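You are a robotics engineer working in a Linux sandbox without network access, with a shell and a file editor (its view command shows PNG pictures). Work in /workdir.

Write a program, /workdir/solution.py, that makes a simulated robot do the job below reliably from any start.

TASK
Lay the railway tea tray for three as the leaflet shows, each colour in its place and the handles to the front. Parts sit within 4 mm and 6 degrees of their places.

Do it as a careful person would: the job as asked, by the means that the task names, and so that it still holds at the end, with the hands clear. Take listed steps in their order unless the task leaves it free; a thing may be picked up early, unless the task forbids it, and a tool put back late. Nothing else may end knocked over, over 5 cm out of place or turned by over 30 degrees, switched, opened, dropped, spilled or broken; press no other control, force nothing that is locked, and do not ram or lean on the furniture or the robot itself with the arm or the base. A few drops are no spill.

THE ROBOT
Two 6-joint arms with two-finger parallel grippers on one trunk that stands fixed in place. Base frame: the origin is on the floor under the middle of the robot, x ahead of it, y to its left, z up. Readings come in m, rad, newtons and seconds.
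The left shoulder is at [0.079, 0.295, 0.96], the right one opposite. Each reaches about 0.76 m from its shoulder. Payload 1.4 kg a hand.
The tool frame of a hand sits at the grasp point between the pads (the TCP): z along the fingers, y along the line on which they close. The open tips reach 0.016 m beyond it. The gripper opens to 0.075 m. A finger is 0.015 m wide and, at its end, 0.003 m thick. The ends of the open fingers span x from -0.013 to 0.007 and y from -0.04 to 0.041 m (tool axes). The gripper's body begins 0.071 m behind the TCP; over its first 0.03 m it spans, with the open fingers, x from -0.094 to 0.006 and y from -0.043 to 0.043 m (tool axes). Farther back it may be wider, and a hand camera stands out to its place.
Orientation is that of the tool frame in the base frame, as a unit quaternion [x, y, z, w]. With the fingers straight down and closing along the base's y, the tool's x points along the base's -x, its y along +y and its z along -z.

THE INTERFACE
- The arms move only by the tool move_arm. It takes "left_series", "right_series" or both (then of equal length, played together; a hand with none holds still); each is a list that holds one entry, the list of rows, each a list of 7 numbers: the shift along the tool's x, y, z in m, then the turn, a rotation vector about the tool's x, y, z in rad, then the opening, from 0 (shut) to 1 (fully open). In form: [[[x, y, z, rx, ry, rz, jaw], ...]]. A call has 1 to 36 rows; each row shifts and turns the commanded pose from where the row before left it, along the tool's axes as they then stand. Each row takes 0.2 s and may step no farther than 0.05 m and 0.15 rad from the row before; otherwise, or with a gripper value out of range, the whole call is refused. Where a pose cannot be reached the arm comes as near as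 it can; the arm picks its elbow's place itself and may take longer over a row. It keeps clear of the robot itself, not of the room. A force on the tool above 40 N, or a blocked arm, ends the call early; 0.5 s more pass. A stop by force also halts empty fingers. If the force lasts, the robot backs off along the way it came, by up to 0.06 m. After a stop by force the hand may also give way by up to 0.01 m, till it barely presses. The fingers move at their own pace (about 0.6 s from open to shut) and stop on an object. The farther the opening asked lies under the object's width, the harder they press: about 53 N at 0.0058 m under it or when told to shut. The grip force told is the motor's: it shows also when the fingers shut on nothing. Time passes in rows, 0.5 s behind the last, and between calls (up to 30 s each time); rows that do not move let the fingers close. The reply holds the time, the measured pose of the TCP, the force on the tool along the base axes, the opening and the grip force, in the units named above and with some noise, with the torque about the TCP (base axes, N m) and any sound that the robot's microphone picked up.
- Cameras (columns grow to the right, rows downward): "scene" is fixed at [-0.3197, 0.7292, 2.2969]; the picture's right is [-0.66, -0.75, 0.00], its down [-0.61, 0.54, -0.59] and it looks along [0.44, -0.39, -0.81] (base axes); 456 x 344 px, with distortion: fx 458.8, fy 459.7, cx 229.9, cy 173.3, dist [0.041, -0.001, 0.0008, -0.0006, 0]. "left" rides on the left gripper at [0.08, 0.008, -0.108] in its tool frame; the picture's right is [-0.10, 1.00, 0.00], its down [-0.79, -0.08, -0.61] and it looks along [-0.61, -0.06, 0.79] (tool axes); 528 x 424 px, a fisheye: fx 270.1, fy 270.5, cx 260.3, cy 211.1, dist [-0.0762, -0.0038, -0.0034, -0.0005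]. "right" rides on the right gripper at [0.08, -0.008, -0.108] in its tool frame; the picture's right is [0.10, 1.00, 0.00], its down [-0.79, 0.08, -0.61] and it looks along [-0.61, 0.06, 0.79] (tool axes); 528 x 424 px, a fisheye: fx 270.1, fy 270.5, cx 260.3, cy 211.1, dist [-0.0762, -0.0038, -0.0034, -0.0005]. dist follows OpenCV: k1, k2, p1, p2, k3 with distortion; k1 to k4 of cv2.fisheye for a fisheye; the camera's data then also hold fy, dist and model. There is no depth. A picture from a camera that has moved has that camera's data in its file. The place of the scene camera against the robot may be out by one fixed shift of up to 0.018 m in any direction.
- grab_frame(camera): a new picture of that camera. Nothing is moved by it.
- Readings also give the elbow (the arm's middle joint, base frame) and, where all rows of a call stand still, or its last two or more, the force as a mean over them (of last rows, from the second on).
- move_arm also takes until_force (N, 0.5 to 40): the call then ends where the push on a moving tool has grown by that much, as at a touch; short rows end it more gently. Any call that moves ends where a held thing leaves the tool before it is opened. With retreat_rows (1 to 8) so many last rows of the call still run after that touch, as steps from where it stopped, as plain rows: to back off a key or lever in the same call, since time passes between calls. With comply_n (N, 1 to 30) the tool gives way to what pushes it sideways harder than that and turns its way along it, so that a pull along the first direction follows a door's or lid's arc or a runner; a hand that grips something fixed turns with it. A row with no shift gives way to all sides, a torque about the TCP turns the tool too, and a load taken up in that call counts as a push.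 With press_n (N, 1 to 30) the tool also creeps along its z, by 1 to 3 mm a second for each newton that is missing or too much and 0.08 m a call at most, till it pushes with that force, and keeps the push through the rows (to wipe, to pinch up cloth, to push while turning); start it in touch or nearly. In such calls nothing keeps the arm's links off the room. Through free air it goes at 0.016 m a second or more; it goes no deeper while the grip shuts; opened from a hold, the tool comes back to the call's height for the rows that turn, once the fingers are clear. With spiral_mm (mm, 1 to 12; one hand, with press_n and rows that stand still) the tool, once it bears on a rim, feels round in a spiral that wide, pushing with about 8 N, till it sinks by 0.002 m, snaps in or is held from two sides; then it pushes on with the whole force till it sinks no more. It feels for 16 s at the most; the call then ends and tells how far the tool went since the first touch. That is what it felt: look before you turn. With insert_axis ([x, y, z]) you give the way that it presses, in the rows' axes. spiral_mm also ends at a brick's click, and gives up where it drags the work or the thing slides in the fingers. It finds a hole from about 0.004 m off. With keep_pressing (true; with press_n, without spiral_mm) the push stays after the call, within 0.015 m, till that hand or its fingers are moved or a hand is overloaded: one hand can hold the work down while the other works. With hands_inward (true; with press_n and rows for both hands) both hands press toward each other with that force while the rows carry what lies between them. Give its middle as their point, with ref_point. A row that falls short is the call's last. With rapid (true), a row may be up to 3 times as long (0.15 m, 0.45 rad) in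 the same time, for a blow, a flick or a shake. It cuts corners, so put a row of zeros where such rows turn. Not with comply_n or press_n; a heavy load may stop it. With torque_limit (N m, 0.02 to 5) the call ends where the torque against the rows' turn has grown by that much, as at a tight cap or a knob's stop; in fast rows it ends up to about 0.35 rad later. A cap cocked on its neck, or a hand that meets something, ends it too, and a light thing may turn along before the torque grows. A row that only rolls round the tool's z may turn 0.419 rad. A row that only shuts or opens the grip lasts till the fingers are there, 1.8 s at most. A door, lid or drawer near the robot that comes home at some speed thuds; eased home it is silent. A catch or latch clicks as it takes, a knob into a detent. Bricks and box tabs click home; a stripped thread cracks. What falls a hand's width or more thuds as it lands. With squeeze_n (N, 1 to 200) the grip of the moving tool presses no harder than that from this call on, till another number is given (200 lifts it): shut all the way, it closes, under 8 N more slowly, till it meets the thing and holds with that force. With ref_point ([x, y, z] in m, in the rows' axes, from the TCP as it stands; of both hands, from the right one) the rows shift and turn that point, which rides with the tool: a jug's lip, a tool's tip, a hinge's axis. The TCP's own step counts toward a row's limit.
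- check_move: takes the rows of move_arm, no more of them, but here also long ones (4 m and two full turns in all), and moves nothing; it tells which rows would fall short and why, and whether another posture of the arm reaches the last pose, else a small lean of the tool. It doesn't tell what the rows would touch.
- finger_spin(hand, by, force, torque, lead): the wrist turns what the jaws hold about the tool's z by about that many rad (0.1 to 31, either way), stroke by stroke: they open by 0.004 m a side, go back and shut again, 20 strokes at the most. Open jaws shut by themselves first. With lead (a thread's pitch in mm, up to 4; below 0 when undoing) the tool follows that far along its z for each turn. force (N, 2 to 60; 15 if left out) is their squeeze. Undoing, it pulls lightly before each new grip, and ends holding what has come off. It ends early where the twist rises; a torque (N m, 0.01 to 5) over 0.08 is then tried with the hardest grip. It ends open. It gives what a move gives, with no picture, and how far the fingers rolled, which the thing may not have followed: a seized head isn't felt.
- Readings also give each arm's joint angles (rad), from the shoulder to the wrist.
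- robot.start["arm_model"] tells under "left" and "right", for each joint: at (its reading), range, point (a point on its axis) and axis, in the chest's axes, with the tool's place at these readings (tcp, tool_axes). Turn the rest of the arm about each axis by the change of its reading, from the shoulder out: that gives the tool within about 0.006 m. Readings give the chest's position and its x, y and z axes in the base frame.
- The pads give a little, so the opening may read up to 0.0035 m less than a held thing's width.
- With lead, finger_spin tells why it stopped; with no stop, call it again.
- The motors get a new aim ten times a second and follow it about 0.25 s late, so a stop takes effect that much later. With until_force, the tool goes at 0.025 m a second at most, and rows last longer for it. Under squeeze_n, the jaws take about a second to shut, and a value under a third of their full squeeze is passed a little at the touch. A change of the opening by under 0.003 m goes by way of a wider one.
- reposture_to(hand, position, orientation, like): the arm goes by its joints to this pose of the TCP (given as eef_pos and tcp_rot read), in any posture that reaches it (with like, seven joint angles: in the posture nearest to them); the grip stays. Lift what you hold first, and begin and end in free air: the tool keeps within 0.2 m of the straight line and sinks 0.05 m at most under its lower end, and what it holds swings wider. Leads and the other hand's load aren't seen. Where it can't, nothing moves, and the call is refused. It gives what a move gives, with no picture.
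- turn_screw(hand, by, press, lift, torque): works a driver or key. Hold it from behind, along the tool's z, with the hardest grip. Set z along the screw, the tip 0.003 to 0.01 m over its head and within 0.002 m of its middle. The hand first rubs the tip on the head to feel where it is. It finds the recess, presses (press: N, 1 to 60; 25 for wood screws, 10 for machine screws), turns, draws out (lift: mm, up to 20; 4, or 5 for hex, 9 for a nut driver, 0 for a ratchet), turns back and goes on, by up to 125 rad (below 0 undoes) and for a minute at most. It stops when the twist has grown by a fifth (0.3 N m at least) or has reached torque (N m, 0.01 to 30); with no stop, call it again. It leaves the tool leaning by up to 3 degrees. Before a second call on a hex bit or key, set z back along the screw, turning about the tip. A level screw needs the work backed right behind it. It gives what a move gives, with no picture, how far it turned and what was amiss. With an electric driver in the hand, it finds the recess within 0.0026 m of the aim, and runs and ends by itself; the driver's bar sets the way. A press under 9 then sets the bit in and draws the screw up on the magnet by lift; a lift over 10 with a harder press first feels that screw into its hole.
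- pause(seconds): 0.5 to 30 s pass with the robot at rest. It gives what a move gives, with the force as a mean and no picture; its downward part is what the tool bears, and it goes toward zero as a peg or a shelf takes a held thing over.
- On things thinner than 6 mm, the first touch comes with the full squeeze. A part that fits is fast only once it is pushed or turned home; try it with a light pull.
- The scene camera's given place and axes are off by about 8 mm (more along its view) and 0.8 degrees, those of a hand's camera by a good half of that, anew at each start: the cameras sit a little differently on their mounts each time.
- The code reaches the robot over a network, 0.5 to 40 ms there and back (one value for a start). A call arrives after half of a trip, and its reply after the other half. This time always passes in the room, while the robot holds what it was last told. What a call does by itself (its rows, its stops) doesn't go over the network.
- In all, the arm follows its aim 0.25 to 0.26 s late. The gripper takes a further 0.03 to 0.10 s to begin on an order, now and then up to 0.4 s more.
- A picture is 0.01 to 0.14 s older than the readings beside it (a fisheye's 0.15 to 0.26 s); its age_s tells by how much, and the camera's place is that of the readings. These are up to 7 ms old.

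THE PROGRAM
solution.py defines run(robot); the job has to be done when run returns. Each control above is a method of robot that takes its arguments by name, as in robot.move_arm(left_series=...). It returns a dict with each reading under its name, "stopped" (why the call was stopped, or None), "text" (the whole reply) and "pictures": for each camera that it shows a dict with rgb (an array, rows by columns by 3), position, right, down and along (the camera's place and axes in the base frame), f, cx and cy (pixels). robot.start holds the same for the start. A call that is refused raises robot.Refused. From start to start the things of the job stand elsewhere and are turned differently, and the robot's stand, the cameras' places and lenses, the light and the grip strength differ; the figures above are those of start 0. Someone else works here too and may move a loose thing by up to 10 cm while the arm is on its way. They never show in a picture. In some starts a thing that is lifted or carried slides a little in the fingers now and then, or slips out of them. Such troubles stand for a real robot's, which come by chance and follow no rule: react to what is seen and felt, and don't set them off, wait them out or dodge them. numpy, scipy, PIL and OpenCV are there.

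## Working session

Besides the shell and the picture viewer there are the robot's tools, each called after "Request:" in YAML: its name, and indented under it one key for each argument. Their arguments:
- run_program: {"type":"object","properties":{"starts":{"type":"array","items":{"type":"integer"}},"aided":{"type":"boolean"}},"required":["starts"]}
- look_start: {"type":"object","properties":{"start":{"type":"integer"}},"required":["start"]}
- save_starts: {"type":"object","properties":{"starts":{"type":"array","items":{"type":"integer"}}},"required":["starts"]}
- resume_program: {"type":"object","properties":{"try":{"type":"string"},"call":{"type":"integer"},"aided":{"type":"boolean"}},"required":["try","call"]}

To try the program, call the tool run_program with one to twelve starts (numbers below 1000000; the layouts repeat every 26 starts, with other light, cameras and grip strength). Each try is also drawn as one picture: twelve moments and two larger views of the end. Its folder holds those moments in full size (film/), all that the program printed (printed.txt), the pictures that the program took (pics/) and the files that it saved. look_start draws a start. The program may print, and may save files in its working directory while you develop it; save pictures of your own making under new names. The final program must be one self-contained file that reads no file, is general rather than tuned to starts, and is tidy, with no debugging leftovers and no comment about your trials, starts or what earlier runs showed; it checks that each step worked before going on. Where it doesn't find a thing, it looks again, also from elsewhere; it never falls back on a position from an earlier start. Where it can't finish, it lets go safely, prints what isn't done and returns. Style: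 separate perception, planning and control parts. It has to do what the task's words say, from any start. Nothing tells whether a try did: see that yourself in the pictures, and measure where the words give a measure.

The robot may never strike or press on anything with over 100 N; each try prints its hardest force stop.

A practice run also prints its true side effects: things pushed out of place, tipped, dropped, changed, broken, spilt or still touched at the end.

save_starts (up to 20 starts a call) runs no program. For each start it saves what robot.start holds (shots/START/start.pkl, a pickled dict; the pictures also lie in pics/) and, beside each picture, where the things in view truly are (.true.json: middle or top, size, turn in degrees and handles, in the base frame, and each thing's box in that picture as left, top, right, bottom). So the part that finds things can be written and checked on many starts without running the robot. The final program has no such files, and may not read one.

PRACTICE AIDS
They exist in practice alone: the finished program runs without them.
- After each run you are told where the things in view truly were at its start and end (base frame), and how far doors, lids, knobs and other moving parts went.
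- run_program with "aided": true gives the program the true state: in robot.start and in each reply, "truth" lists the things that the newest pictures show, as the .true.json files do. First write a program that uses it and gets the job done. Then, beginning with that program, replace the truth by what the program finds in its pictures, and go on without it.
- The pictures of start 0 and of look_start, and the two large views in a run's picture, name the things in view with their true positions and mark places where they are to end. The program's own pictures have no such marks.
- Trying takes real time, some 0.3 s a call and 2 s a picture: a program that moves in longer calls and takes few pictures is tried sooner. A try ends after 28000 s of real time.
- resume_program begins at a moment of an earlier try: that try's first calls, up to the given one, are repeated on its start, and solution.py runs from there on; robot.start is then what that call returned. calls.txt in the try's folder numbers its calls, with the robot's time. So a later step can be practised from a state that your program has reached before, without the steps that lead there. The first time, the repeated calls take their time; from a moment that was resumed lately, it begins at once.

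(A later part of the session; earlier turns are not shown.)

```bash
cd /workdir && cat src/a_*.py src/b_*.py src/c_*.py src/d_*.py
```

```text
"""Lays the railway tea tray as its leaflet shows.

The hand cameras are first calibrated on the tray and on their own fingers.
Each part is then found, gripped, measured in the hand and lowered into its
seat, and the result is checked in a picture before the next part is fetched.

Parts of the file: geometry, the things of the job, the arm, perception,
planning, control and the job itself. Lengths are in m and angles in rad.
"""
import itertools
from dataclasses import dataclass, field

import cv2
import numpy as np
from scipy.optimize import linear_sum_assignment
from scipy.spatial.transform import Rotation

# ---------------------------------------------------------------------------
# Geometry: poses are 4 x 4 matrices
# ---------------------------------------------------------------------------

X, Y, Z = np.eye(3)
DEG = np.pi / 180


def pose(position=(0, 0, 0), turn=(0, 0, 0)):
    """The pose with this position and this rotation vector."""
    result = np.eye(4)
    result[:3, :3] = cv2.Rodrigues(np.array(turn, float))[0]
    result[:3, 3] = position
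    return result


def turned(axis, angle):
    return pose(turn=axis * angle)


def inverse(frame):
    result = np.eye(4)
    result[:3, :3] = frame[:3, :3].T
    result[:3, 3] = -frame[:3, 3] @ frame[:3, :3]
    return result


def carry(frame, points):
    """Points given in a frame, expressed in that frame's parent."""
    return np.asarray(points) @ frame[:3, :3].T + frame[:3, 3]


def turn_of(frame):
    return Rotation.from_matrix(frame[:3, :3]).as_rotvec()


def yaw_of(frame):
    return np.arctan2(frame[1, 0] - frame[0, 1], frame[0, 0] + frame[1, 1])


def tilt_of(frame):
    return np.arccos(np.clip(frame[2, 2], -1, 1))


def upright(frame):
    return pose(frame[:3, 3], Z * yaw_of(frame))


def length(vectors):
    return np.linalg.norm(vectors, axis=-1)


def unit(vectors):
    return vectors / (length(vectors)[..., None] + 1e-12)


def wrapped(angle):
    return (angle + np.pi) % (2 * np.pi) - np.pi


def between(start, end, share):
    """The pose that lies this share of the straight way from start to end."""
    result = start @ pose(turn=share * turn_of(inverse(start) @ end))
    result[:3, 3] += share * (end - start)[:3, 3]
    return result


def spokes(count):
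    """Level unit vectors, evenly spread over a full turn."""
    angles = np.linspace(0, 2 * np.pi, count, endpoint=False)
    return np.stack([np.cos(angles), np.sin(angles), 0 * angles], axis=1)


# ---------------------------------------------------------------------------
# The things of the job. A thing's frame lies in the middle of its foot, z up.
# ---------------------------------------------------------------------------

TABLE_Z = 0.74
TABLE_BOUNDS = np.array([[-0.22, -0.66], [0.51, 0.66]])  # about the tray

TRAY_HALF = np.array([0.098, 0.1453])
TRAY_TOP, TRAY_BOTTOM, DECK, WELL_FLOOR = 0.0243, 0.0025, 0.017, 0.01
LABEL = np.array([[0.042, 0.0197, 0.018], [0.068, 0.11, 0.018]])
WELL_RADIUS = 0.029
WELLS = {"left": (-0.026, 0.092), "middle": (-0.026, 0.0), "right": (-0.026, -0.092), "back": (0.052, -0.046)}

LEAFLET_HALF = 0.21
LEAFLET_RISE = np.array([0.149, 0, 0.265])  # from the middle of its lower edge to that of the upper
LEAFLET_DEPTH = 0.2


@dataclass(frozen=True)
class Paint:
    """A range of colours, measured against the table's colour; the hue is in degrees."""
    hue: float
    hue_width: float
    strength: tuple
    light: tuple = (0.08, 2.0)

    def covers(self, colour):
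        red, green, blue = np.moveaxis(np.log(colour + 0.02), -1, 0)
        hue, strength = np.arctan2(blue - green, red - green), np.hypot(blue - green, red - green)
        light = colour.mean(axis=-1)
        return ((np.abs(wrapped(hue - self.hue * DEG)) <= self.hue_width * DEG)
                & (self.strength[0] <= strength) & (strength < self.strength[1])
                & (self.light[0] < light) & (light < self.light[1]))


RED, GREEN, BLACK = Paint(-2, 18, (0.4, 3)), Paint(-142, 25, (0.25, 3)), Paint(0, 180, (0, 0.25), (0.05, 0.45))
BRASS, COPPER = Paint(-78, 14, (0.4, 4)), Paint(-45, 15, (0.5, 3))
SILVER = Paint(112, 35, (0.045, 0.25), (0.3, 1.25))
PURPLE, SUGAR, TINT = Paint(50, 30, (0.1, 1.5)), Paint(-57, 14, (0.25, 0.9), (0.2, 1.2)), Paint(-170, 35, (0.04, 0.25))
WHITE, GREY = Paint(0, 180, (0, 0.15), (0.7, 3)), Paint(0, 180, (0, 0.2), (0.25, 0.85))
TEA, TABLE = Paint(0, 180, (0, 1), (0.05, 0.7)), Paint(0, 180, (0, 0.05), (0.65, 1.5))

# Mixes of red, green and blue in which an edge may show.
ANY, BRIGHTER, REDDER = np.zeros(3), np.array([0.3, 0.5, 0.2]), np.array([1.0, 0, -1.0])
# Ways across a circular edge, as (outward, upward).
OUT, UP, DOWN = (1, 0), (0, 1), (0, -1)


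def mm(*values):
    return np.array(values, float) / 1000


@dataclass(frozen=True, eq=False)
class Shape:
    """A turned part. Its profile, circles and handle are given as (radius, height)."""
    profile: np.ndarray
    circles: list  # each with the way across it and the mix of colours that rises that way
    grip: float  # the height at which it is held
    width: float  # between the fingers
    rest: float  # its height over the foot of what it is seated in
    sink: float  # how deep it goes into its seat
    play: float  # the gap all round its foot as it enters the seat
    handle: np.ndarray = field(default_factory=mm)  # stands out along x
    opaque: bool = True

    @property
    def height(self):
        return self.profile[-1, 1]


PART_RADIUS, WIRE_RADIUS = 0.0295, 0.0029
POT = Shape(mm((27.8, 0), (27.8, 52)),
            [(mm(27.5, 0), OUT, ANY), (mm(27.8, 51.5), OUT, ANY), (mm(24.3, 51.5), OUT, BRIGHTER),
             (mm(27.8, 43.8), UP, BRIGHTER), (mm(27.8, 36.1), DOWN, BRIGHTER)],
            grip=0.038, width=0.056, rest=0, sink=DECK - WELL_FLOOR, play=0.001)
LID = Shape(mm((23, 0), (23, 8), (29.4, 8), (29.4, 10), (8.3, 15), (8.6, 30), (6, 33)),
            [(mm(29.4, 8), OUT, ANY), (mm(29.4, 10), OUT, ANY), (mm(8.3, 15), OUT, BRIGHTER)],
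            grip=0.029, width=0.017, rest=0.0437, sink=0.0083, play=0.0013)
HOLDER = Shape(mm((27.8, 0), (27.8, 8), (26, 14), (28.8, 56)),
               [(mm(27.8, 0), OUT, ANY), (mm(28.8, 55.5), OUT, ANY), (mm(27, 55.5), OUT, BRIGHTER),
                (mm(28.3, 48), UP, BRIGHTER), (mm(28.3, 46), DOWN, BRIGHTER),
                (mm(26.6, 20), UP, BRIGHTER), (mm(26.6, 18), DOWN, BRIGHTER)],
               grip=0.044, width=0.057, rest=0, sink=DECK - WELL_FLOOR, play=0.001,
               handle=mm((30, 49), (48, 49.3), (55, 42), (51.5, 27), (45, 20), (29, 19.6)))
GLASS = Shape(mm((22.3, 0), (28, 92)),
              [(mm(22.3, 0), OUT, ANY), (mm(28, 91.5), OUT, ANY), (mm(25.3, 91.5), OUT, ANY)],
              grip=0.081, width=0.055, rest=0.009, sink=0.047, play=0.004, opaque=False)
INFUSER = Shape(mm((17.8, 0), (20.9, 43), (23.5, 56), (28.8, 56), (28.8, 67)),
                [(mm(17.8, 0), OUT, ANY), (mm(28.8, 56.3), OUT, ANY), (mm(28.8, 66.6), OUT, ANY),
                 (mm(21.5, 67), OUT, ANY), (mm(20.9, 42.3), UP, ANY)],
                grip=0.061, width=0.058, rest=0.0357, sink=0.056, play=0.006)


@dataclass(frozen=True, eq=False)
class Kind:
    name: str
    shape: Shape
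    marks: list  # circles along which a paint shows


def holder(name, inside, outside):
    return Kind(f"{name} holder", HOLDER, [(mm(10, 56), inside), (mm(21, 56), inside), (mm(18, 15), outside)])


def infuser(name, paint):
    return Kind(f"{name} infuser", INFUSER, [(mm(25, 67), paint), (mm(10, 67), TEA)])


SUGAR_POT = Kind("sugar pot", POT, [(mm(7, 46), SUGAR), (mm(26, 52), WHITE), (mm(28, 22), WHITE)])
POT_LID = Kind("lid", LID, [(mm(4, 24), PURPLE), (mm(21, 12), WHITE)])
TEA_GLASS = Kind("glass", GLASS, [(mm(20, 92), TINT), (mm(17, 40), TINT), (mm(15, 4), TINT)])
HOLDERS = {"left": holder("silver", SILVER, GREY), "middle": holder("brass", BRASS, BRASS),
           "right": holder("copper", COPPER, COPPER)}
INFUSERS = {"left": infuser("green", GREEN), "middle": infuser("black", BLACK), "right": infuser("red", RED)}


@dataclass(frozen=True, eq=False)
class Seat:
    """The place of a part: in a well of the tray, or in the part of another seat."""
    kind: Kind
    well: str
    below: "Seat" = None

    @property
    def name(self):
        return f"{self.kind.name} ({self.well} well)"

    @property
    def frame(self):
        """Its pose on the tray, turned so that a handle points to the front."""
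        if self.below:
            return self.below.frame @ pose(Z * self.kind.shape.rest)
        return pose((*WELLS[self.well], WELL_FLOOR), Z * np.pi)


def leaflet_steps():
    pot = Seat(SUGAR_POT, "back")
    holders = [Seat(kind, well) for well, kind in HOLDERS.items()]
    glasses = [Seat(TEA_GLASS, seat.well, seat) for seat in holders]
    infusers = [Seat(INFUSERS[seat.well], seat.well, seat) for seat in glasses]
    return [pot, Seat(POT_LID, "back", pot), *holders, *glasses, *infusers]


SEATS = leaflet_steps()


@dataclass(eq=False)
class Part:
    kind: Kind
    frame: np.ndarray = None  # where it was last seen
    missing: bool = True
    seat: Seat = None  # set once it has been seen to sit there

    @property
    def shape(self):
        return self.kind.shape

    @property
    def middle(self):
        return carry(self.frame, Z * self.shape.height / 2)


# ---------------------------------------------------------------------------
# The arm: kinematics, and how the real arm departs from them
# ---------------------------------------------------------------------------

SIDES = {"left": 1, "right": -1}
UPPER_ARM = 0.264
FOREARM = np.array([0.245, 0, 0.06])
STRAIGHT_ELBOW = -np.arctan2(FOREARM[0], FOREARM[2])
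WRIST = 0.074
SHOULDER = 0.02
LINKS = [(0, 0, 0), SHOULDER * X, UPPER_ARM * Z, FOREARM, WRIST * X, (0, 0, 0)]
JOINT_AXES = [Z, Y, Y, Y, Z, X]
JOINT_LOW = np.array([-2.58, -1.535, -1.535, -1.535, -1.535, -2.059])
JOINT_HIGH = np.array([2.58, 2.059, 1.483, 1.535, 1.535, 2.059])
TOOL = pose((0.1663, 0, -0.044), Y * np.pi / 2)
FULL_OPENING = 0.075
BACKLASH = np.array([0.0027, 0.0005, 0, 0.0002, 0.001, 0.001])


def arm_base(side):
    return np.array([0.06, 0.3 * SIDES[side], 0.96])


def tool_pose(side, joints):
    result = pose(arm_base(side))
    for link, axis, angle in zip(LINKS, JOINT_AXES, joints):
        result = result @ pose(link, axis * angle)
    return result @ TOOL


def joints_for(side, tools):
    """The joint angles for one or many tool poses; NaN where the arm is too short."""
    hand = tools @ inverse(TOOL)
    x, y, z = np.moveaxis(hand[..., :3, 3] - arm_base(side), -1, 0)
    swing = np.arctan2(y, x)
    cos, sin = np.cos(swing)[..., None], np.sin(swing)[..., None]
    ahead = cos * hand[..., 0, :3] + sin * hand[..., 1, :3]
    aside = cos * hand[..., 1, :3] - sin * hand[..., 0, :3]
    pitch = np.arctan2(-hand[..., 2, 0], ahead[..., 0])
    yaw = np.arcsin(np.clip(aside[..., 0], -1, 1))
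    roll = np.arctan2(-aside[..., 2], aside[..., 1])
    out = np.hypot(x, y) - SHOULDER - WRIST * np.cos(pitch)
    up = z + WRIST * np.sin(pitch)
    fore = length(FOREARM)
    stretch = (out ** 2 + up ** 2 - UPPER_ARM ** 2 - fore ** 2) / (2 * UPPER_ARM * fore)
    bend = np.arccos(np.where(np.abs(stretch) <= 1, stretch, np.nan))
    lift = np.arctan2(out, up) - np.arctan2(fore * np.sin(bend), UPPER_ARM + fore * stretch)
    elbow = bend + STRAIGHT_ELBOW
    return np.stack([swing, lift, elbow, pitch - lift - elbow, yaw, roll], axis=-1)


def camera_mount(side):
    """The hand camera's pose in the tool frame, as designed."""
    position = np.array([0.0798, 0.0077 * SIDES[side], -0.1078])
    along = unit(np.array([-0.6094, -0.0598 * SIDES[side], 0.7906]))
    right = unit(np.cross(along, Z))
    mount = pose(position)
    mount[:3, :3] = np.stack([right, np.cross(along, right), along], axis=1)
    return mount


class ArmErrors:
    """Turns what the motors read into where the tool and its camera really are.

    The values are the shift and turn of the camera on its mount, an offset for
    each joint, the shift and lean of the arm's base, and the sag of the wrist.
    """
    USUAL = np.array([0] * 6 + [0, 0.012, 0, 0, 0, 0] + [0, 0, -0.004, 0, -0.015, 0.004])
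    SPREAD = np.array([0.006] * 3 + [0.012] * 3 + [0.008, 0.015, 0.015, 0.045, 0.03, 0.02]
                      + [0.01] * 3 + [0.004, 0.008, 0.004])

    def __init__(self, side, values=USUAL):
        self.side = side
        self.values = np.array(values, float)
        shift, turn = self.values[:3], self.values[3:6]
        self.designed_mount = camera_mount(side)
        self.mount = pose(turn=turn) @ self.designed_mount
        self.mount[:3, 3] = self.designed_mount[:3, 3] + shift
        base = arm_base(side)
        self.footing = pose(base + self.values[12:15], [*self.values[15:17], 0]) @ pose(-base)

    def true_joints(self, joints, heading):
        """The angles of the links; heading tells which way each motor last turned."""
        result = joints + self.values[6:12] - BACKLASH * heading
        result[3] += self.values[17] * np.cos(joints[1:4].sum())
        return result

    def true_tool(self, joints, heading):
        return self.footing @ tool_pose(self.side, self.true_joints(joints, heading))

    def motor_joints(self, tools):
        """The readings at which the tool really has these poses, backlash aside."""
        result = joints_for(self.side, inverse(self.footing) @ tools) - self.values[6:12]
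        result[..., 3] -= self.values[17] * np.cos(result[..., 1:4].sum(axis=-1))
        return result


# ---------------------------------------------------------------------------
# Perception: pictures, and fitting the outline of a known thing to them
# ---------------------------------------------------------------------------

# Corners of a finger in the tool frame, y counted outward from its pad.
FINGER = np.array([(-54.8, 1, -52.1), (-4.4, 0, 15.3), (5.5, 0, 13.2), (6.3, 2.6, 12.4), (6.9, 7.3, -15.3),
                   (5.3, 25.4, -54.2), (7, 25, -72), (-70, 25, -75), (-70, 0, -75)]) / 1000


def sample(image, pixels):
    """The image's values at these (column, row) places; zero outside it."""
    places = np.nan_to_num(pixels, nan=-9).reshape(-1, 2).astype(np.float32)
    count = len(places)
    grid = np.pad(places, ((0, 256 - count % 256), (0, 0))).reshape(-1, 256, 2)
    values = cv2.remap(image, grid, None, cv2.INTER_LINEAR)
    return values.reshape(-1, *image.shape[2:])[:count].reshape(pixels.shape[:-1] + image.shape[2:])


class Fisheye:
    def __init__(self, picture):
        self.focal = np.array([picture["f"], picture["fy"]])
        self.centre = np.array([picture["cx"] + 0.5, picture["cy"] + 0.3])
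        self.factors = [*picture["dist"][::-1], 1]
        rows, columns = picture["rgb"].shape[:2]
        flat = (np.dstack(np.meshgrid(range(columns), range(rows))) - self.centre) / self.focal
        angles = np.linspace(0, 1.4, 300)
        angle = np.interp(length(flat), self.bent(angles), angles)[..., None]
        self.rays = np.dstack([unit(flat) * np.sin(angle), np.cos(angle)]).astype(np.float32)
        self.lit = angle[..., 0] < 1.085

    def bent(self, angle):
        return angle * np.polyval(self.factors, angle * angle)

    def pixels(self, points):
        across = np.hypot(points[..., 0], points[..., 1]) + 1e-12
        scale = self.bent(np.minimum(np.arctan2(across, points[..., 2]), 1.4)) / across
        return points[..., :2] * scale[..., None] * self.focal + self.centre


class View:
    """A hand camera's picture, with its colours given in parts of the table's colour."""

    def __init__(self, rgb, lens, errors, joints, heading, opening):
        self.lens, self.joints, self.heading, self.opening = lens, joints, heading, opening
        self.side = errors.side
        self.place(errors)
        smooth = cv2.GaussianBlur(rgb.astype(np.float32), (0, 0), 0.6)
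        self.colour = smooth / self.table_colour(smooth)

    def place(self, errors):
        """Works out where the camera was, and which pixels the hand leaves clear."""
        self.tool = errors.true_tool(self.joints, self.heading)
        self.camera = self.tool @ errors.mount
        self.eye = self.camera[:3, 3]
        hand = np.zeros(self.lens.lit.shape, np.uint8)
        body = [np.array(list(itertools.product((-0.06, 0.007), (y - 0.013, y + 0.013), (-0.068, -0.16))))
                for y in (-0.039, -0.013, 0.013, 0.039)]
        for corners in (self.finger(1), self.finger(-1), *body):
            ridges = np.linspace(corners[:, None], corners[None], 5).reshape(-1, 3)
            pixels = self.pixels(carry(self.tool, ridges)).round().astype(np.int32)
            cv2.fillConvexPoly(hand, cv2.convexHull(pixels), 1)
        clear = (self.lens.lit & (hand == 0)).astype(np.float32)
        self.clear = cv2.erode(clear, np.ones((5, 5)), borderValue=0)

    def finger(self, sign):
        return (FINGER + Y * self.opening / 2) * [1, sign, 1]

    def pixels(self, points):
        return self.lens.pixels(carry(inverse(self.camera), points))

    def colours_at(self, points):
        """The colours seen toward these points, and whether the hand leaves them clear."""
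        pixels = self.pixels(points)
        return sample(self.colour, pixels), sample(self.clear, pixels) > 0.99

    def table_colour(self, rgb):
        rays = self.lens.rays[::4, ::4] @ self.camera[:3, :3].T
        hits = self.eye + rays * (TABLE_Z - self.eye[2]) / np.minimum(rays[..., 2:], -1e-6)
        on_table = (np.abs(hits[..., :2] - [0.62, -0.05]) < [0.3, 0.6]).all(axis=-1)
        clear = self.clear[::4, ::4] > 0
        colours = rgb[::4, ::4][clear & on_table if (clear & on_table).sum() > 100 else clear]
        light = colours[:, 1] > 0.6 * np.percentile(colours[:, 1], 90)
        return np.maximum(np.median(colours[light], axis=0), 1) if light.any() else np.ones(3, "f4")


@dataclass
class Outline:
    """Points on a thing's edges, in the thing's frame."""
    points: np.ndarray
    along: np.ndarray  # the direction of the edge
    across: np.ndarray  # a direction that crosses it
    change: np.ndarray  # the mix of colours that rises that way; zeros if any change will do

    @staticmethod
    def of(pieces):
        pieces = [np.broadcast_arrays(*piece) for piece in pieces]
        return Outline(*(np.concatenate(column) for column in zip(*pieces)))

    def without(self, unwanted):
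        return Outline(self.points[~unwanted], self.along[~unwanted], self.across[~unwanted], self.change[~unwanted])


@dataclass
class Fit:
    frame: np.ndarray
    information: np.ndarray  # what the edges tell of a shift and turn in the thing's frame
    matched: int  # outline points that lie on an edge
    shown: int  # outline points in view

    @property
    def share(self):
        return self.matched / max(self.shown, 1)


def straight_edge(start, end, across, change, spacing):
    count = max(2, int(length(end - start) / spacing))
    return np.linspace(start, end, count + 2)[1:-1], unit(end - start), across, change


def edge_strengths(view, pixels, normals, change, reach):
    """Steps along each normal, in pixels, and how strong an edge lies at each."""
    steps = np.arange(-reach - 1.5, reach + 1.6, 0.5)
    places = pixels[:, None] + normals[:, None] * steps[:, None]
    colour, clear = sample(view.colour, places), sample(view.clear, places) > 0.99
    rise = colour[:, 4:] - colour[:, :-4]
    brighter = rise.mean(axis=2, keepdims=True)
    any_change = np.hypot(brighter[..., 0], 1.5 * length(rise - brighter))
    strength = np.where(change.any(axis=1)[:, None], np.einsum("nsc,nc->ns", rise, change), any_change)
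    return steps[2:-2], strength * clear[:, 4:] * clear[:, :-4]


def nearest_edges(view, pixels, normals, change, reach):
    """How far along each normal the likeliest edge lies, and a weight for it."""
    steps, strength = edge_strengths(view, pixels, normals, change, reach)
    before, peak, after = strength[:, :-2], strength[:, 1:-1], strength[:, 2:]
    is_edge = (peak >= before) & (peak > after) & (peak > 0.018) & (before * after != 0)
    weight = is_edge * peak / (np.abs(peak) + 0.1)
    best = np.arange(len(pixels)), (weight / (1 + (steps[1:-1] / reach) ** 2)).argmax(axis=1)
    curve = np.minimum(before[best] - 2 * peak[best] + after[best], -1e-6)
    return steps[1:-1][best[1]] + np.clip((before[best] - after[best]) / curve, -1, 1) / 4, weight[best]


def outline_in(view, frame, outline):
    """An outline's pixels and normals, and how a small move of the thing shifts them."""
    points = carry(frame, outline.points)
    pixels = view.pixels(points)
    slopes = np.stack([view.pixels(points + 1e-5 * axis) - pixels for axis in frame[:3, :3].T], 2) / 1e-5
    normals = unit(np.einsum("nij,nj->ni", slopes, outline.along)[:, ::-1] * [1, -1])
    normals *= np.where(np.einsum("ni,nij,nj->n", normals, slopes, outline.across) < 0, -1, 1)[:, None]
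    by_shift = np.einsum("ni,nij->nj", normals, slopes)
    return pixels, normals, np.hstack([by_shift, np.cross(outline.points, by_shift)])


def fit_outline(views, outline_from, frame, freedom, reaches):
    """Moves a thing till its outline lies on the edges in the pictures.

    outline_from(view, frame) gives the outline. The columns of freedom are the
    moves (shift and turn) that are to be expected. Edges are sought within each
    of the reaches, in pixels, in turn.
    """
    moved = np.zeros(freedom.shape[1])
    for reach in reaches:
        found = []
        for view in views:
            outline = outline_from(view, frame)
            pixels, normals, slopes = outline_in(view, frame, outline)
            gaps, weights = nearest_edges(view, pixels, normals, outline.change, reach)
            shown = sample(view.clear, pixels) > 0.99
            found.append((slopes[shown], gaps[shown], weights[shown]))
        slopes, gaps, weights = (np.concatenate(column) for column in zip(*found))
        effect, misses = slopes @ freedom, gaps
        for width in np.geomspace(reach, max(0.6, reach / 5), 8):
            trust = weights / (1 + (misses / width) ** 2) ** 2 / width ** 2
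            step = np.linalg.solve(effect.T * trust @ effect + np.eye(len(moved)),
                                   effect.T @ (trust * gaps) - moved)
            misses = gaps - effect @ step
        moved += step
        frame = frame @ pose(*np.split(freedom @ step, 2))
    matched = np.count_nonzero((weights > 0) & (np.abs(misses) < 1))
    return Fit(frame, slopes.T * trust @ slopes, matched, len(gaps))
```

```bash
cd /workdir && cat src/e_*.py src/f_*.py
```

```text
# ---------------------------------------------------------------------------
# Perception: the tray and the fingers, and calibrating the arms on them
# ---------------------------------------------------------------------------

def tray_outline(view, frame):
    eye = carry(inverse(frame), view.eye)
    pieces = []
    for axis, sign in itertools.product((0, 1), (1, -1)):
        out, along = sign * np.eye(3)[axis], np.eye(3)[1 - axis]
        beyond = eye @ out - TRAY_HALF[axis]
        if abs(beyond) > 0.01:
            middle = out * TRAY_HALF[axis] + Z * (TRAY_BOTTOM if beyond > 0 else TRAY_TOP)
            half = along * TRAY_HALF[1 - axis]
            pieces.append(straight_edge(middle - half, middle + half, out, BRIGHTER, 0.008))
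        extent = (LABEL[1] - LABEL[0]) / 2
        middle, half = LABEL.mean(axis=0) + out * extent, along * extent
        pieces.append(straight_edge(middle - half, middle + half, -out, BRIGHTER, 0.006))
    outward = spokes(32)
    for well in WELLS.values():
        rim = [*well, DECK] + outward * WELL_RADIUS
        facing = (unit(eye - rim) * outward).sum(axis=1)
        for arc, change in ((facing > 0.12, REDDER), (facing < -0.12, X)):
            pieces.append((rim[arc], np.cross(Z, outward[arc]), outward[arc], change))
    return Outline.of(pieces)


def finger_outline(view, _frame):
    pieces = []
    for sign in (1, -1):
        corners = view.finger(sign)
        for first, across, spacing in ((0, -sign * Y, 0.004), (2, Z, 0.001),
                                       (3, sign * Y, 0.002), (4, sign * Y, 0.004)):
            pieces.append(straight_edge(corners[first], corners[first + 1], across, BRIGHTER, spacing))
    return Outline.of(pieces)


def search_tray(views):
    """The tray's rough pose: a wood-coloured oblong with table all round it, or None."""
    cell = 0.005
    x, y = np.meshgrid(np.arange(0.1, 0.95, cell), np.arange(-0.65, 0.65, cell), indexing="ij")
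    wood = np.zeros(x.shape, np.float32)
    for view in views:
        pixels = view.pixels(np.dstack([x, y, 0 * x + TABLE_Z + DECK]))
        red, green, _ = np.moveaxis(sample(view.colour, pixels), -1, 0)
        wood += np.where((green < 0.55) & (red > 1.1 * green), 1, -1) * sample(view.clear, pixels)
    offsets = np.dstack([*np.meshgrid(*[np.arange(-42, 43) * cell] * 2, indexing="ij"), np.zeros((85, 85))])
    best, frame = 0.25, None
    for yaw in np.arange(-40, 41, 5) * DEG:
        outside = (np.abs(carry(turned(Z, -yaw), offsets)[..., :2]) - TRAY_HALF).max(axis=-1)
        pattern = (outside < 0) * 1.0 - ((outside > 0.008) & (outside < 0.035))
        score = cv2.filter2D(np.clip(wood, -1, 1), -1, pattern / np.abs(pattern).sum())
        at = np.unravel_index(score.argmax(), score.shape)
        if score[at] > best:
            best, frame = score[at], pose((x[at], y[at], TABLE_Z), Z * yaw)
    return frame


class Calibration:
    """The errors of both arms and the pose of the tray, from all sightings so far."""
    TRAY_NOISE = np.array([0.0005] * 3 + [0.0015] * 3)
    FINGER_NOISE = np.array([0.0003] * 3 + [0.003] * 3)

    def __init__(self):
        self.errors = {side: ArmErrors(side) for side in SIDES}
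        self.tray = None
        self.tray_sightings = []
        self.finger_sightings = {}

    @staticmethod
    def whitener(fit, noise):
        covariance = np.linalg.inv(fit.information + np.eye(6)) + np.diag(noise ** 2)
        return np.linalg.inv(np.linalg.cholesky(covariance))

    def sight_fingers(self, views):
        """Finds a hand's open fingers in several of its pictures."""
        first = views[0]
        for view in views:
            view.camera, view.clear = first.camera, view.lens.lit.astype(np.float32)
        fit = fit_outline(views, finger_outline, first.tool, np.diag([0.008] * 3 + [0.012] * 3),
                          (30, 20, 12, 6, 3, 2, 2))
        if fit.share > 0.25:
            self.finger_sightings[first.side] = (inverse(first.camera) @ fit.frame,
                                                 self.whitener(fit, self.FINGER_NOISE))
            self.solve()
        for view in views:
            view.place(self.errors[view.side])
        return fit.share > 0.25

    def sight_tray(self, view, rough=False):
        reaches = (30, 20, 12, 6, 3, 2, 2) if rough else (6, 3, 2, 2)
        fit = fit_outline([view], tray_outline, self.tray, np.diag([0.02] * 3 + [0.06] * 3), reaches)
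        good = fit.matched > 80 and fit.share > 0.5
        if good:
            self.tray_sightings.append((view.side, view.joints, view.heading, inverse(view.camera) @ fit.frame,
                                        self.whitener(fit, self.TRAY_NOISE)))
        return good

    def unpack(self, values):
        errors = {side: ArmErrors(side, part) for side, part in zip(SIDES, np.split(values[3:], 2))}
        return errors, pose((*values[:2], TABLE_Z), Z * values[2])

    def misfits(self, values):
        errors, tray = self.unpack(values)
        gaps = [(errors[side].mount @ seen, whitener) for side, (seen, whitener) in self.finger_sightings.items()]
        for side, joints, heading, seen, whitener in self.tray_sightings:
            camera = errors[side].true_tool(joints, heading) @ errors[side].mount
            gaps.append((inverse(tray) @ camera @ seen, whitener))
        return np.array([whitener @ np.r_[gap[:3, 3], turn_of(gap)] for gap, whitener in gaps])

    def solve(self):
        tray = np.eye(4) if self.tray is None else self.tray
        values = np.concatenate([tray[:2, 3], [yaw_of(tray)], *(self.errors[side].values for side in SIDES)])
        usual = np.r_[values[:3], ArmErrors.USUAL, ArmErrors.USUAL]
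        spread = np.r_[0.1, 0.1, 0.3, ArmErrors.SPREAD, ArmErrors.SPREAD]
        for width in (1000, 20, 6):
            misfits = self.misfits(values)
            trust = np.repeat(1 / (1 + (length(misfits) / width) ** 2), 6)
            effect = np.array([(self.misfits(values + step) - misfits).ravel() for step in np.diag(spread) * 1e-4]) / 1e-4
            values = values - spread * np.linalg.solve(effect * trust @ effect.T + np.eye(len(values)),
                                                       effect @ (trust * misfits.ravel()) + (values - usual) / spread)
        self.errors, tray = self.unpack(values)
        if self.tray is not None:
            self.tray = tray


# ---------------------------------------------------------------------------
# Perception: the parts and the leaflet
# ---------------------------------------------------------------------------

def hidden_by(shape, eye, points):
    """Which points a part hides from an eye; all is given in the part's frame."""
    rays = unit(eye - points)
    ways = ((Z * shape.height / 2 - points) * rays).sum(axis=1)[:, None] + np.linspace(-0.055, 0.055, 36)
    passed = points[:, None] + rays[:, None] * ways[..., None]
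    radius = np.interp(passed[..., 2], shape.profile[:, 1], shape.profile[:, 0], left=0, right=0)
    return ((length(passed[..., :2]) < radius - 0.0002) & (ways > 0.001)).any(axis=1)


def hidden_among(parts, eye, points):
    hidden = np.zeros(len(points), bool)
    for part in parts:
        if (length(np.cross(part.middle - eye, unit(points - eye))) < 0.055).any():
            back = inverse(part.frame)
            hidden |= hidden_by(part.shape, carry(back, eye), carry(back, points))
    return hidden


def side_edges(shape, eye):
    """The lines along which the eye grazes a part's wall."""
    for (low_radius, low), (high_radius, high) in itertools.pairwise(shape.profile):
        if high - low > 0.007:
            cosine = (low_radius + (high_radius - low_radius) * (eye[2] - low) / (high - low)) / length(eye[:2])
            for sign in (1, -1) if abs(cosine) < 0.9 else ():
                out = turned(Z, np.arctan2(eye[1], eye[0]) + sign * np.arccos(cosine))[:3, 0]
                yield straight_edge(out * low_radius + Z * low, out * high_radius + Z * high, out, ANY, 0.003)


def handle_edges(shape, eye):
    for start, end in itertools.pairwise(X * radius + Z * height for radius, height in shape.handle):
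        across = unit(np.cross(end - start, eye - start))
        for out in (across, -across):
            yield straight_edge(start + out * WIRE_RADIUS, end + out * WIRE_RADIUS, out, ANY, 0.003)


def part_outline(shape, view, frame):
    eye, out = carry(inverse(frame), view.eye), spokes(48)
    circles = [(out * radius + Z * height, np.cross(Z, out), out * way[0] + Z * way[1], change)
               for (radius, height), way, change in shape.circles]
    outline = Outline.of([*circles, *side_edges(shape, eye), *handle_edges(shape, eye)])
    return outline.without(hidden_by(shape, eye, outline.points))


def turn_to_handle(views, shape, frame):
    """Turns a part about its axis so that its handle lies on edges in the pictures."""
    def support(trial):
        found, count = 0, 10
        for view in views:
            eye = carry(inverse(trial), view.eye)
            outline = Outline.of(handle_edges(shape, eye))
            behind = outline.points + unit(outline.points - eye) * 0.15
            outline = outline.without(hidden_by(shape, eye, behind))
            if len(outline.points):
                pixels, normals, _ = outline_in(view, trial, outline)
                found += nearest_edges(view, pixels, normals, outline.change, 2)[1].sum()
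                count += sample(view.clear, pixels).sum()
        return found / count

    return max((frame @ turned(Z, yaw) for yaw in np.arange(0, 360, 4) * DEG), key=support)


def nearness(view, points):
    """A weight for what a picture shows of these places: more when near and seen from above."""
    way = view.eye - points
    return np.clip(unit(way)[..., 2] - 0.15, 0, 0.5) / 0.5 * np.minimum(0.35 / length(way), 1.3) ** 2


def likeness(views, kind, frame, others):
    """How well the colours at a pose match a kind (0 to 1), and in about how many good views."""
    shares, seen = [], 0
    for (radius, height), paint in kind.marks:
        ring = spokes(24) * radius + Z * height
        points, matched, shown = carry(frame, ring), 0, 0
        on_wall = radius >= np.interp(height, *kind.shape.profile.T[::-1])
        for view in views:
            colours, clear = view.colours_at(points)
            clear &= ~hidden_among(others, view.eye, points)
            if on_wall:
                clear &= ~hidden_by(kind.shape, carry(inverse(frame), view.eye), ring)
            weights = clear * nearness(view, points)
            matched, shown = matched + weights @ paint.covers(colours), shown + weights.sum()
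        shares.append((matched + 0.25) / (shown + 0.5))
        seen += shown / len(ring) / len(kind.marks)
    return np.prod(shares) ** (1 / len(shares)), seen


def likely_places(views, kinds, ground, cell):
    """For each kind, the places of a grid of ground points where its colours show best."""
    scores = {kind: 1 for kind in kinds}
    offsets = length(np.dstack(np.meshgrid(*[np.arange(-9, 10) * cell] * 2)))
    for height in {circle[1] for kind in kinds for circle, _ in kind.marks}:
        marks = [(kind, circle[0], paint) for kind in kinds for circle, paint in kind.marks if circle[1] == height]
        matched, shown = {paint: np.zeros(ground.shape[:2]) for _, _, paint in marks}, 0.2
        for view in views:
            colours, clear = view.colours_at(ground + Z * height)
            weights = clear * nearness(view, ground + Z * height)
            shown = shown + weights
            for paint in matched:
                matched[paint][clear] += weights[clear] * paint.covers(colours[clear])
        for kind, radius, paint in marks:
            ring = np.maximum(1 - np.abs(offsets - radius) / cell, 0)
            share = cv2.filter2D(matched[paint] / shown, -1, ring / ring.sum())
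            scores[kind] = scores[kind] * np.maximum(share, 0) ** (1 / len(kind.marks))
    places = {}
    for kind, score in scores.items():
        peaks = (score == cv2.dilate(score, np.ones((15, 15)))) & (score > 0.25)
        places[kind] = ground[peaks][np.argsort(-score[peaks])]
    return places


def search_leaflet(views, tray):
    """The pose of the leaflet behind the tray: a sheet that is lighter than what is round it, or None."""
    up = unit(LEAFLET_RISE)
    sides = [straight_edge(LEAFLET_RISE - Y * LEAFLET_HALF, LEAFLET_RISE + Y * LEAFLET_HALF, up, ANY, 0.04),
             straight_edge(-Y * LEAFLET_HALF + Z * 0.004, Y * LEAFLET_HALF + Z * 0.004, -up, ANY, 0.06)]
    sides += [straight_edge(out * LEAFLET_HALF, out * LEAFLET_HALF + LEAFLET_RISE, out, ANY, 0.03) for out in (Y, -Y)]
    border = Outline.of(sides)
    shifts = np.array(list(itertools.product(np.arange(0.08, 0.33, 0.006), np.arange(-0.22, 0.22, 0.006), [0])))
    best, frame = 0.04, None
    for yaw in np.arange(-16, 17, 2) * DEG:
        contrast, shown = 0, 20
        for view in views:
            (inner, inner_clear), (outer, outer_clear) = (
                view.colours_at(carry(tray, shifts[:, None] + carry(turned(Z, yaw), border.points + way * border.across)))
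                for way in (-0.005, 0.005))
            clear = inner_clear & outer_clear
            contrast = contrast + (np.clip(inner[..., 2] - outer[..., 2], -0.15, 0.15) * clear).sum(axis=1)
            shown = shown + clear.sum(axis=1)
        scores = contrast / shown
        if scores.max() > best:
            best, frame = scores.max(), tray @ pose(shifts[scores.argmax()], Z * yaw)
    return frame
```

```bash
cd /workdir && cat src/g_*.py src/k_*.py
```

```text
# ---------------------------------------------------------------------------
# Perception: what stands where
# ---------------------------------------------------------------------------

class Scene:
    """Keeps track of the parts from picture to picture."""
    CELL = 0.004

    def __init__(self, calibration):
        self.calibration = calibration
        self.parts = [Part(seat.kind) for seat in SEATS]
        self.leaflet = None
        self.survey = []

    @property
    def tray(self):
        return self.calibration.tray

    def known(self, but=None):
        return [part for part in self.parts if not part.missing and part is not but]

    def seated(self, seat):
        return next((part for part in self.parts if part.seat is seat), None)

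    def stack_at(self, frame):
        return [part for part in self.parts if part.seat and length((part.frame - frame)[:2, 3]) < 0.02]

    def ground_height(self, points):
        on_tray = (np.abs(carry(inverse(self.tray), points)[..., :2]) < TRAY_HALF).all(axis=-1)
        return TABLE_Z + DECK * on_tray

    def ground(self, cell, margin=0.0):
        """A grid of points on the table and the tray."""
        x, y = np.meshgrid(*(np.arange(low + margin, high - margin, cell) for low, high in TABLE_BOUNDS.T))
        points = carry(self.tray, np.dstack([x, y, 0 * x]))
        points[..., 2] = self.ground_height(points)
        return points

    def is_table(self, points):
        """Whether the survey showed the table's own colour all round these places."""
        around = points[:, None] + spokes(8) * 0.04
        return (sum(clear & TABLE.covers(colours) for colours, clear in
                    (view.colours_at(around) for view in self.survey)) >= 2).all(axis=1)

    def fit_part(self, views, part, frame, freedom, reaches):
        """Fits a part's outline, leaving out what the tray and other parts hide of it."""
        others = [other for other in self.known(but=part) if other.shape.opaque]

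        def outline_from(view, trial):
            outline = part_outline(part.shape, view, trial)
            points = carry(trial, outline.points)
            ground = self.ground_height(points)
            return outline.without(hidden_among(others, view.eye, points) | (points[:, 2] < ground) & (ground > TABLE_Z))

        return fit_outline(views, outline_from, frame, freedom, reaches)

    def fit_standing(self, views, part, frame, shift=0.005, height=0.0005, tilt=0.0):
        """Fits a part that is within about this shift, height and tilt of a pose."""
        reach = max(3, min(round(2 * shift * views[0].lens.focal[0] / length(views[0].eye - frame[:3, 3])), 16))
        freedom = np.diag([shift, shift, height, tilt, tilt, 0.15 * (part.shape is HOLDER)])
        return self.fit_part(views, part, frame, freedom, (reach, reach // 2 + 2, 4, 3, 2, 2))

    def tray_in(self, view):
        """The tray's pose as this picture alone shows it, or None if it is not where it was."""
        parts = [part for part in self.known() if part.shape.opaque]

        def outline_from(_view, frame):
            outline = tray_outline(view, frame)
            return outline.without(hidden_among(parts, view.eye, carry(frame, outline.points)))

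        fit = fit_outline([view], outline_from, self.tray, np.diag([0.0015] * 3 + [0.004] * 3), (6, 4, 2, 2))
        return fit.frame if fit.share > 0.35 or fit.shown < 30 else None

    def check(self, view, held=None):
        """Marks as missing the loose parts that this picture ought to show but does not."""
        for part in self.known(but=held):
            if part.seat is None:
                score, seen = likeness([view], part.kind, part.frame, self.known(but=part))
                if seen > 0.4 and score < 0.35:
                    part.missing = self.fit_standing([view], part, part.frame, 0.002, 0.002).share < 0.5

    def search(self, views):
        """Looks for the missing parts in these pictures."""
        wanted = {part.kind: part for part in self.parts if part.missing}
        found = []
        for kind, places in likely_places(views, wanted, self.ground(self.CELL), self.CELL).items():
            for place in [place for place in places if self.is_vacant(place)][:6]:
                best = self.best_views(views, place + Z * kind.shape.height / 2)
                if best:
                    fit = self.fit_standing(best, wanted[kind], pose(place))
                    score, seen = likeness(views, kind, fit.frame, self.known())
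                    if score > 0.5 and seen > 0.4 and fit.share > 0.35:
                        found.append((score + fit.share, kind, fit.frame, best))
        for _, kind, frame, best in sorted(found, key=lambda entry: -entry[0]):
            part = next((part for part in self.parts if part.missing and part.kind is kind), None)
            if part and self.is_vacant(frame[:3, 3]):
                if part.shape is HOLDER:
                    frame = self.fit_standing(best, part, turn_to_handle(best, part.shape, frame), 0.001).frame
                part.frame, part.missing = frame, False

    def is_vacant(self, place):
        return all(length((part.middle - place)[:2]) > 0.045 for part in self.known())

    @staticmethod
    def best_views(views, place, count=4):
        around = place + spokes(8) * 0.04
        worth = [view.colours_at(around)[1].mean() ** 2 * nearness(view, place) for view in views]
        return [views[index] for index in np.argsort(worth)[::-1][:count] if worth[index] > 0.1]


# ---------------------------------------------------------------------------
# Planning: hand poses and the ways between them
# ---------------------------------------------------------------------------

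def hand_pose(position, facing, lean):
    """Fingers down and closing level, the camera behind them, leaned forward by lean."""
    return pose(position, Z * facing) @ turned(Y, np.pi - lean)


def bearing(side, position):
    offset = np.asarray(position) - arm_base(side)
    return np.arctan2(offset[..., 1], offset[..., 0])


def within_range(joints, margin):
    return ((joints > JOINT_LOW + margin) & (joints < JOINT_HIGH - margin)).all(axis=-1)


def straight_path(start, goal, step):
    whole = inverse(start) @ goal
    count = int(max(length(whole[:3, 3]) / step, length(turn_of(whole)) / 0.1)) + 1
    return [between(start, goal, (index + 1) / count) for index in range(count)]


def swing_path(side, start, goal):
    """A way round the arm's base on which what the hand holds stays upright."""
    ends = []
    for tool in (start, goal):
        swing, facing = bearing(side, tool[:3, 3]), np.arctan2(-tool[0, 1], tool[1, 1])
        ends.append(([length((tool[:3, 3] - arm_base(side))[:2]), tool[2, 3], swing, wrapped(facing - swing)],
                     inverse(pose(tool[:3, 3], Z * facing)) @ tool))
    (first, first_lean), (last, last_lean) = ends
    change = np.subtract(last, first)
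    way = length(change[:3] * [1, 1, max(first[0], last[0])])
    turn = np.hypot(change[2] + change[3], length(turn_of(inverse(first_lean) @ last_lean)))
    count = int(1.3 * max(way / 0.04, turn / 0.13)) + 2
    path = []
    for time in np.linspace(0, 1, count + 1)[1:]:
        share = time - 0.3 * np.sin(2 * np.pi * time) / (2 * np.pi)
        radius, height, swing, twist = first + share * change
        position = [*(arm_base(side)[:2] + radius * np.array([np.cos(swing), np.sin(swing)])), height]
        path.append(pose(position, Z * (swing + twist)) @ between(first_lean, last_lean, share))
    return path


def polar_pose(side, radius, swing, height, twist, lean):
    """A hand pose about the arm's base; swing and twist, in degrees, count outward."""
    swing, twist = np.array([swing, twist]) * DEG * SIDES[side]
    x, y = arm_base(side)[:2] + radius * np.array([np.cos(swing), np.sin(swing)])
    return hand_pose((x, y, height), swing + twist, lean * DEG)


def lifted(tool, height):
    return pose(Z * height) @ tool


def drawn_in(side, tool, radius):
    """The pose moved toward the arm's base till it is within this radius of it."""
    offset = (tool[:3, 3] - arm_base(side)) * [1, 1, 0]
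    return pose(unit(offset) * min(0, radius - length(offset))) @ tool


# Balls (x, y, z, radius) that fill the open hand, its camera and the wrist, in the tool frame.
HAND_BALLS = mm((0, 39, 11, 5), (0, 41, -3, 7), (0, 43, -20, 8), (-20, 40, -20, 7), (-3, 52, -52, 12),
                (-26, 46, -45, 10), (-48, 42, -55, 8), (-10, 20, -88, 18), (-45, 20, -88, 18), (-78, 25, -88, 18),
                (-25, 48, -85, 16), (-44, 0, -130, 38), (30, 0, -118, 14), (60, 0, -115, 14), (86, 7, -116, 22),
                (-44, 35, -175, 38), (-85, 0, -175, 38))
HAND_BALLS = np.unique(np.vstack([HAND_BALLS, HAND_BALLS * [1, -1, 1, 1]]), axis=0)
SHELF_FRONT, SHELF_TOP = 0.168, 0.895  # the plate that the arms stand on
PARKED = (0.27, 35, 1.03, 0, 12)
CRUISE = TABLE_Z + 0.15  # the height of a carried part's foot


def box_gap(points, low, high):
    beyond = np.maximum(low - points, points - high)
    return length(np.maximum(beyond, 0)) + np.minimum(beyond.max(axis=-1), 0)


class Obstacles:
    """Distances to what stands on the table, some parts aside."""

    def __init__(self, scene, but=()):
        self.tray, self.leaflet = scene.tray, scene.leaflet
        posts = []
        for part in scene.parts:
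            if part not in but and part.frame is not None:
                posts.append([*carry(part.frame, Z * part.shape.height), PART_RADIUS])
                if part.shape is HOLDER:
                    posts.append([*carry(part.frame, mm(48, 0, 52)), 0.01])
        self.posts = np.reshape(posts, (-1, 4))

    def gap(self, points):
        gap = box_gap(carry(inverse(self.tray), points), [*-TRAY_HALF, -1], [*TRAY_HALF, 0.026])
        for x, y, top, radius in self.posts:
            aside, above = np.hypot(points[..., 0] - x, points[..., 1] - y) - radius, points[..., 2] - top
            gap = np.minimum(gap, np.where((aside > 0) & (above > 0), np.hypot(aside, above), np.maximum(aside, above)))
        if self.leaflet is None:
            local, half = carry(inverse(self.tray), points) - X * 0.11, LEAFLET_HALF + 0.1
        else:
            local, half = carry(inverse(self.leaflet), points), LEAFLET_HALF
        stand = box_gap(local, [0, -half, -1], [LEAFLET_DEPTH, half, LEAFLET_RISE[2]])
        return np.minimum(gap, np.maximum(stand, local @ np.cross(unit(LEAFLET_RISE), Y)) - 0.005)

    def hand_gap(self, side, tools):
        """How near a hand at these poses comes to anything, the robot and its parked hand included."""
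        balls = np.einsum("...ij,nj->...ni", tools[..., :3, :3], HAND_BALLS[:, :3]) + tools[..., None, :3, 3]
        mirrored = balls * [1, -SIDES[side], 1]
        gaps = [self.gap(balls), balls[..., 2] - TABLE_Z + 0.005,
                box_gap(balls, [-1, -0.42, 0], [SHELF_FRONT, 0.42, SHELF_TOP]) - 0.01,
                box_gap(mirrored, [-1, 0.24, 0.9], [0.16, 0.6, 2]), box_gap(mirrored, [0, 0.34, 1.0], [0.4, 0.6, 2])]
        return (np.min(gaps, axis=0) - HAND_BALLS[:, 3]).min(axis=-1)


def slack(errors, tools):
    """How far, in rad, the arm stays from its joints' ends and from a straight elbow."""
    joints = errors.motor_joints(tools)
    ends = np.minimum(joints - JOINT_LOW, JOINT_HIGH - joints).min(axis=-1)
    return np.nan_to_num(np.minimum(ends, (joints[..., 2] - STRAIGHT_ELBOW) / 3), nan=-1)


def perch(errors, tool, height):
    """A pose above this one that the arm can reach at that height."""
    above = lifted(tool, max(0, height - tool[2, 3]))
    outward = unit((above[:3, 3] - arm_base(errors.side)) * [1, 1, 0])
    options = np.array([pose(outward * way) @ above for way in mm(0, -10, -20, -30, -40)])
    return options[np.minimum(slack(errors, options), 0.12).argmax()]


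def route(errors, start, goal, obstacles, load=None):
    """A clear way between two poses, drawn in or raised as need be; load is the foot of a held part."""
    side = errors.side
    for rise, radius in itertools.product((0, 0.05, 0.1), (1, 0.65, 0.58, 0.52, 0.46, 0.4, 0.33)):
        stops = [start, *(lifted(drawn_in(side, end, radius), rise) for end in (start, goal)), goal]
        path = [tool for first, last in itertools.pairwise(stops) if not np.allclose(first, last)
                for tool in swing_path(side, first, last)] or [goal]
        tools = np.array([start, *path])
        gaps = obstacles.hand_gap(side, tools)
        if load is not None:
            feet = (tools @ [*load, 1])[:, None, :3] + spokes(8) * PART_RADIUS
            gaps = np.minimum(gaps, obstacles.gap(feet).min(axis=1))
        if slack(errors, tools[1:]).min() > 0.03 and gaps.min() > min(0.025, gaps[0], gaps[-1]) - 0.004:
            return path
    return None


def viewpoints(errors, place, obstacles):
    """Hand poses from which the camera has a good look at a place, the best first, with their costs."""
    tools, costs = [], []
    for twist, lean, slant, way in itertools.product((0, -30, 30, -60, 60), range(-10, 51, 10), (12, 22), (0.26, 0.33, 0.42)):
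        tool = hand_pose((0, 0, 0), bearing(errors.side, place) + twist * DEG, lean * DEG)
        sight = (tool @ turned(Y, -slant * DEG))[:3, 2]
        tools.append(pose(place - sight * way - (tool @ errors.mount)[:3, 3]) @ tool)
        costs.append(10 * way + abs(lean + slant - 35) / 25 + abs(twist) / 100 + (slant < 20) / 4)
    tools = np.array(tools)
    good = (slack(errors, tools) > 0.12) & (obstacles.hand_gap(errors.side, tools) > 0.03) & (tools[:, 2, 3] > CRUISE + 0.01)
    return [(costs[index], tools[index]) for index in np.argsort(costs) if good[index]]


# ---------------------------------------------------------------------------
# Planning: which hand takes a part how, and where it puts it
# ---------------------------------------------------------------------------

FACINGS = np.arange(0, 360, 10) * DEG
LEANS = np.array([-38, -30, -20, -10, 0, 10, 20, 30, 38, 46, 54, 62, 69, 75]) * DEG
GRIPS = np.array([[hand_pose((0, 0, 0), facing, lean) for lean in LEANS] for facing in FACINGS])
CLEAR_OF_HANDLE = np.abs(np.sin(FACINGS))[:, None] < np.where(LEANS < 50 * DEG, 0.7, 0.4)
RELAY_COST = 2.0


@dataclass
class Transfer:
    side: str
    grip: np.ndarray  # the tool's pose in the part's frame
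    goal: np.ndarray  # the part's pose when it is put down
    cost: float
    final: bool = True  # or else it is set down on the table to be gripped anew


def grip_costs(errors, shape, frame, obstacles=None):
    """For each facing and lean, how awkward it is to hold a part that stands at this pose."""
    tools = frame @ pose(Z * shape.grip) @ GRIPS
    inward = unit((arm_base(errors.side) - frame[:3, 3]) * [1, 1, 0])
    room = np.min([slack(errors, pose(shift) @ tools) for shift in
                   (0 * Z, Z * (0.03 if frame[2, 3] < TABLE_Z + 0.005 else shape.sink + 0.02),
                    Z * (CRUISE - frame[2, 3]) + inward * 0.03)], axis=0)
    good = room > 0.06
    twist = wrapped(FACINGS + yaw_of(frame) - bearing(errors.side, frame[:3, 3]))[:, None]
    costs = ((LEANS - 15 * DEG) / (35 * DEG)) ** 2 + 0.3 * twist ** 2 + 3 * np.exp(-np.abs(room) / 0.12)
    if obstacles and good.any():
        gaps = obstacles.hand_gap(errors.side, tools[good])
        costs[good] += np.where(gaps > 0.004, 4 * np.exp(-np.abs(gaps) / 0.008), np.inf)
    return np.where(good, costs, np.inf)


def handle_costs(shape):
    if shape is not HOLDER:
        return 0
    return np.where(CLEAR_OF_HANDLE, np.sin(FACINGS)[:, None] ** 2, np.inf)


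def by_turn(costs):
    """Grip costs for each turn of the part about its axis, from those of the unturned part."""
    return np.array([np.roll(costs, -turn, axis=0) for turn in range(len(FACINGS))])


def cheapest(costs, shape, goal, final):
    """The best transfer in a table of costs by hand, turn at the goal, facing and lean."""
    side, turn, facing, lean = np.unravel_index(costs.argmin(), costs.shape)
    return Transfer(list(SIDES)[side], pose(Z * shape.grip) @ GRIPS[facing, lean],
                    goal @ turned(Z, FACINGS[turn]), costs.min(), final)


def entry_stages(shape, ahead):
    """The poses, in its seat's frame, through which a part is lowered.

    A close fit is entered with the far edge dipped: that edge finds the hole
    first and is brought up to its wall, so that the rest can follow.
    """
    if shape.play > 0.002:
        return [pose(Z * (shape.sink + 0.003)), pose(Z * 0.0005)]
    dip = np.cross(Z, ahead) * 4 * DEG
    return [pose(-ahead * 0.0012 + Z * (shape.sink + 0.005), dip), pose(-ahead * 0.001 + Z * shape.sink, dip),
            pose(ahead * 0.0012 + Z * (shape.sink - 0.002), dip), pose(ahead * 0.0005 + Z * 0.002, dip / 2), pose()]


def plan_transfer(scene, part, seat):
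    """The next move of a part: to its seat, or to a free spot from which it gets there. None if neither."""
    shape, obstacles = part.shape, Obstacles(scene, but=scene.stack_at(part.frame) + [part])
    arms = [scene.calibration.errors[side] for side in SIDES]
    goal = scene.tray @ seat.frame
    taking = np.array([[grip_costs(arm, shape, upright(part.frame), obstacles) + handle_costs(shape)] for arm in arms])
    beside_goal = Obstacles(scene, but=scene.stack_at(goal) + [part])
    seating = np.array([1.5 * by_turn(grip_costs(arm, shape, goal, beside_goal)) for arm in arms])
    seating[..., LEANS < -15 * DEG] += RELAY_COST  # the camera would not see the part's foot
    if shape is HOLDER:
        seating = seating[:, :1]
    best = cheapest(taking + seating, shape, goal, True)
    onward = seating.min(axis=1, keepdims=True) + handle_costs(shape)

    def by_way_of(spot, spot_obstacles):
        there = np.array([by_turn(grip_costs(arm, shape, pose(spot), spot_obstacles)) for arm in arms])
        rest = (there + onward).min(axis=(0, 2, 3))[:, None, None] + RELAY_COST
        return cheapest(taking + there + rest, shape, pose(spot), False)

    if best.cost > taking.min() + onward.min() + RELAY_COST:
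        spots = scene.ground(0.025, margin=0.05).reshape(-1, 3)
        spots = spots[(obstacles.gap(spots) > (0.072 if shape is HOLDER else 0.055)) & (spots[:, 0] < 0.65)]
        for hope in sorted((by_way_of(spot, None) for spot in spots[scene.is_table(spots)]), key=lambda plan: plan.cost):
            if hope.cost < best.cost:
                best = min(best, by_way_of(hope.goal[:3, 3], obstacles), key=lambda plan: plan.cost)
    return best if np.isfinite(best.cost) else None
```

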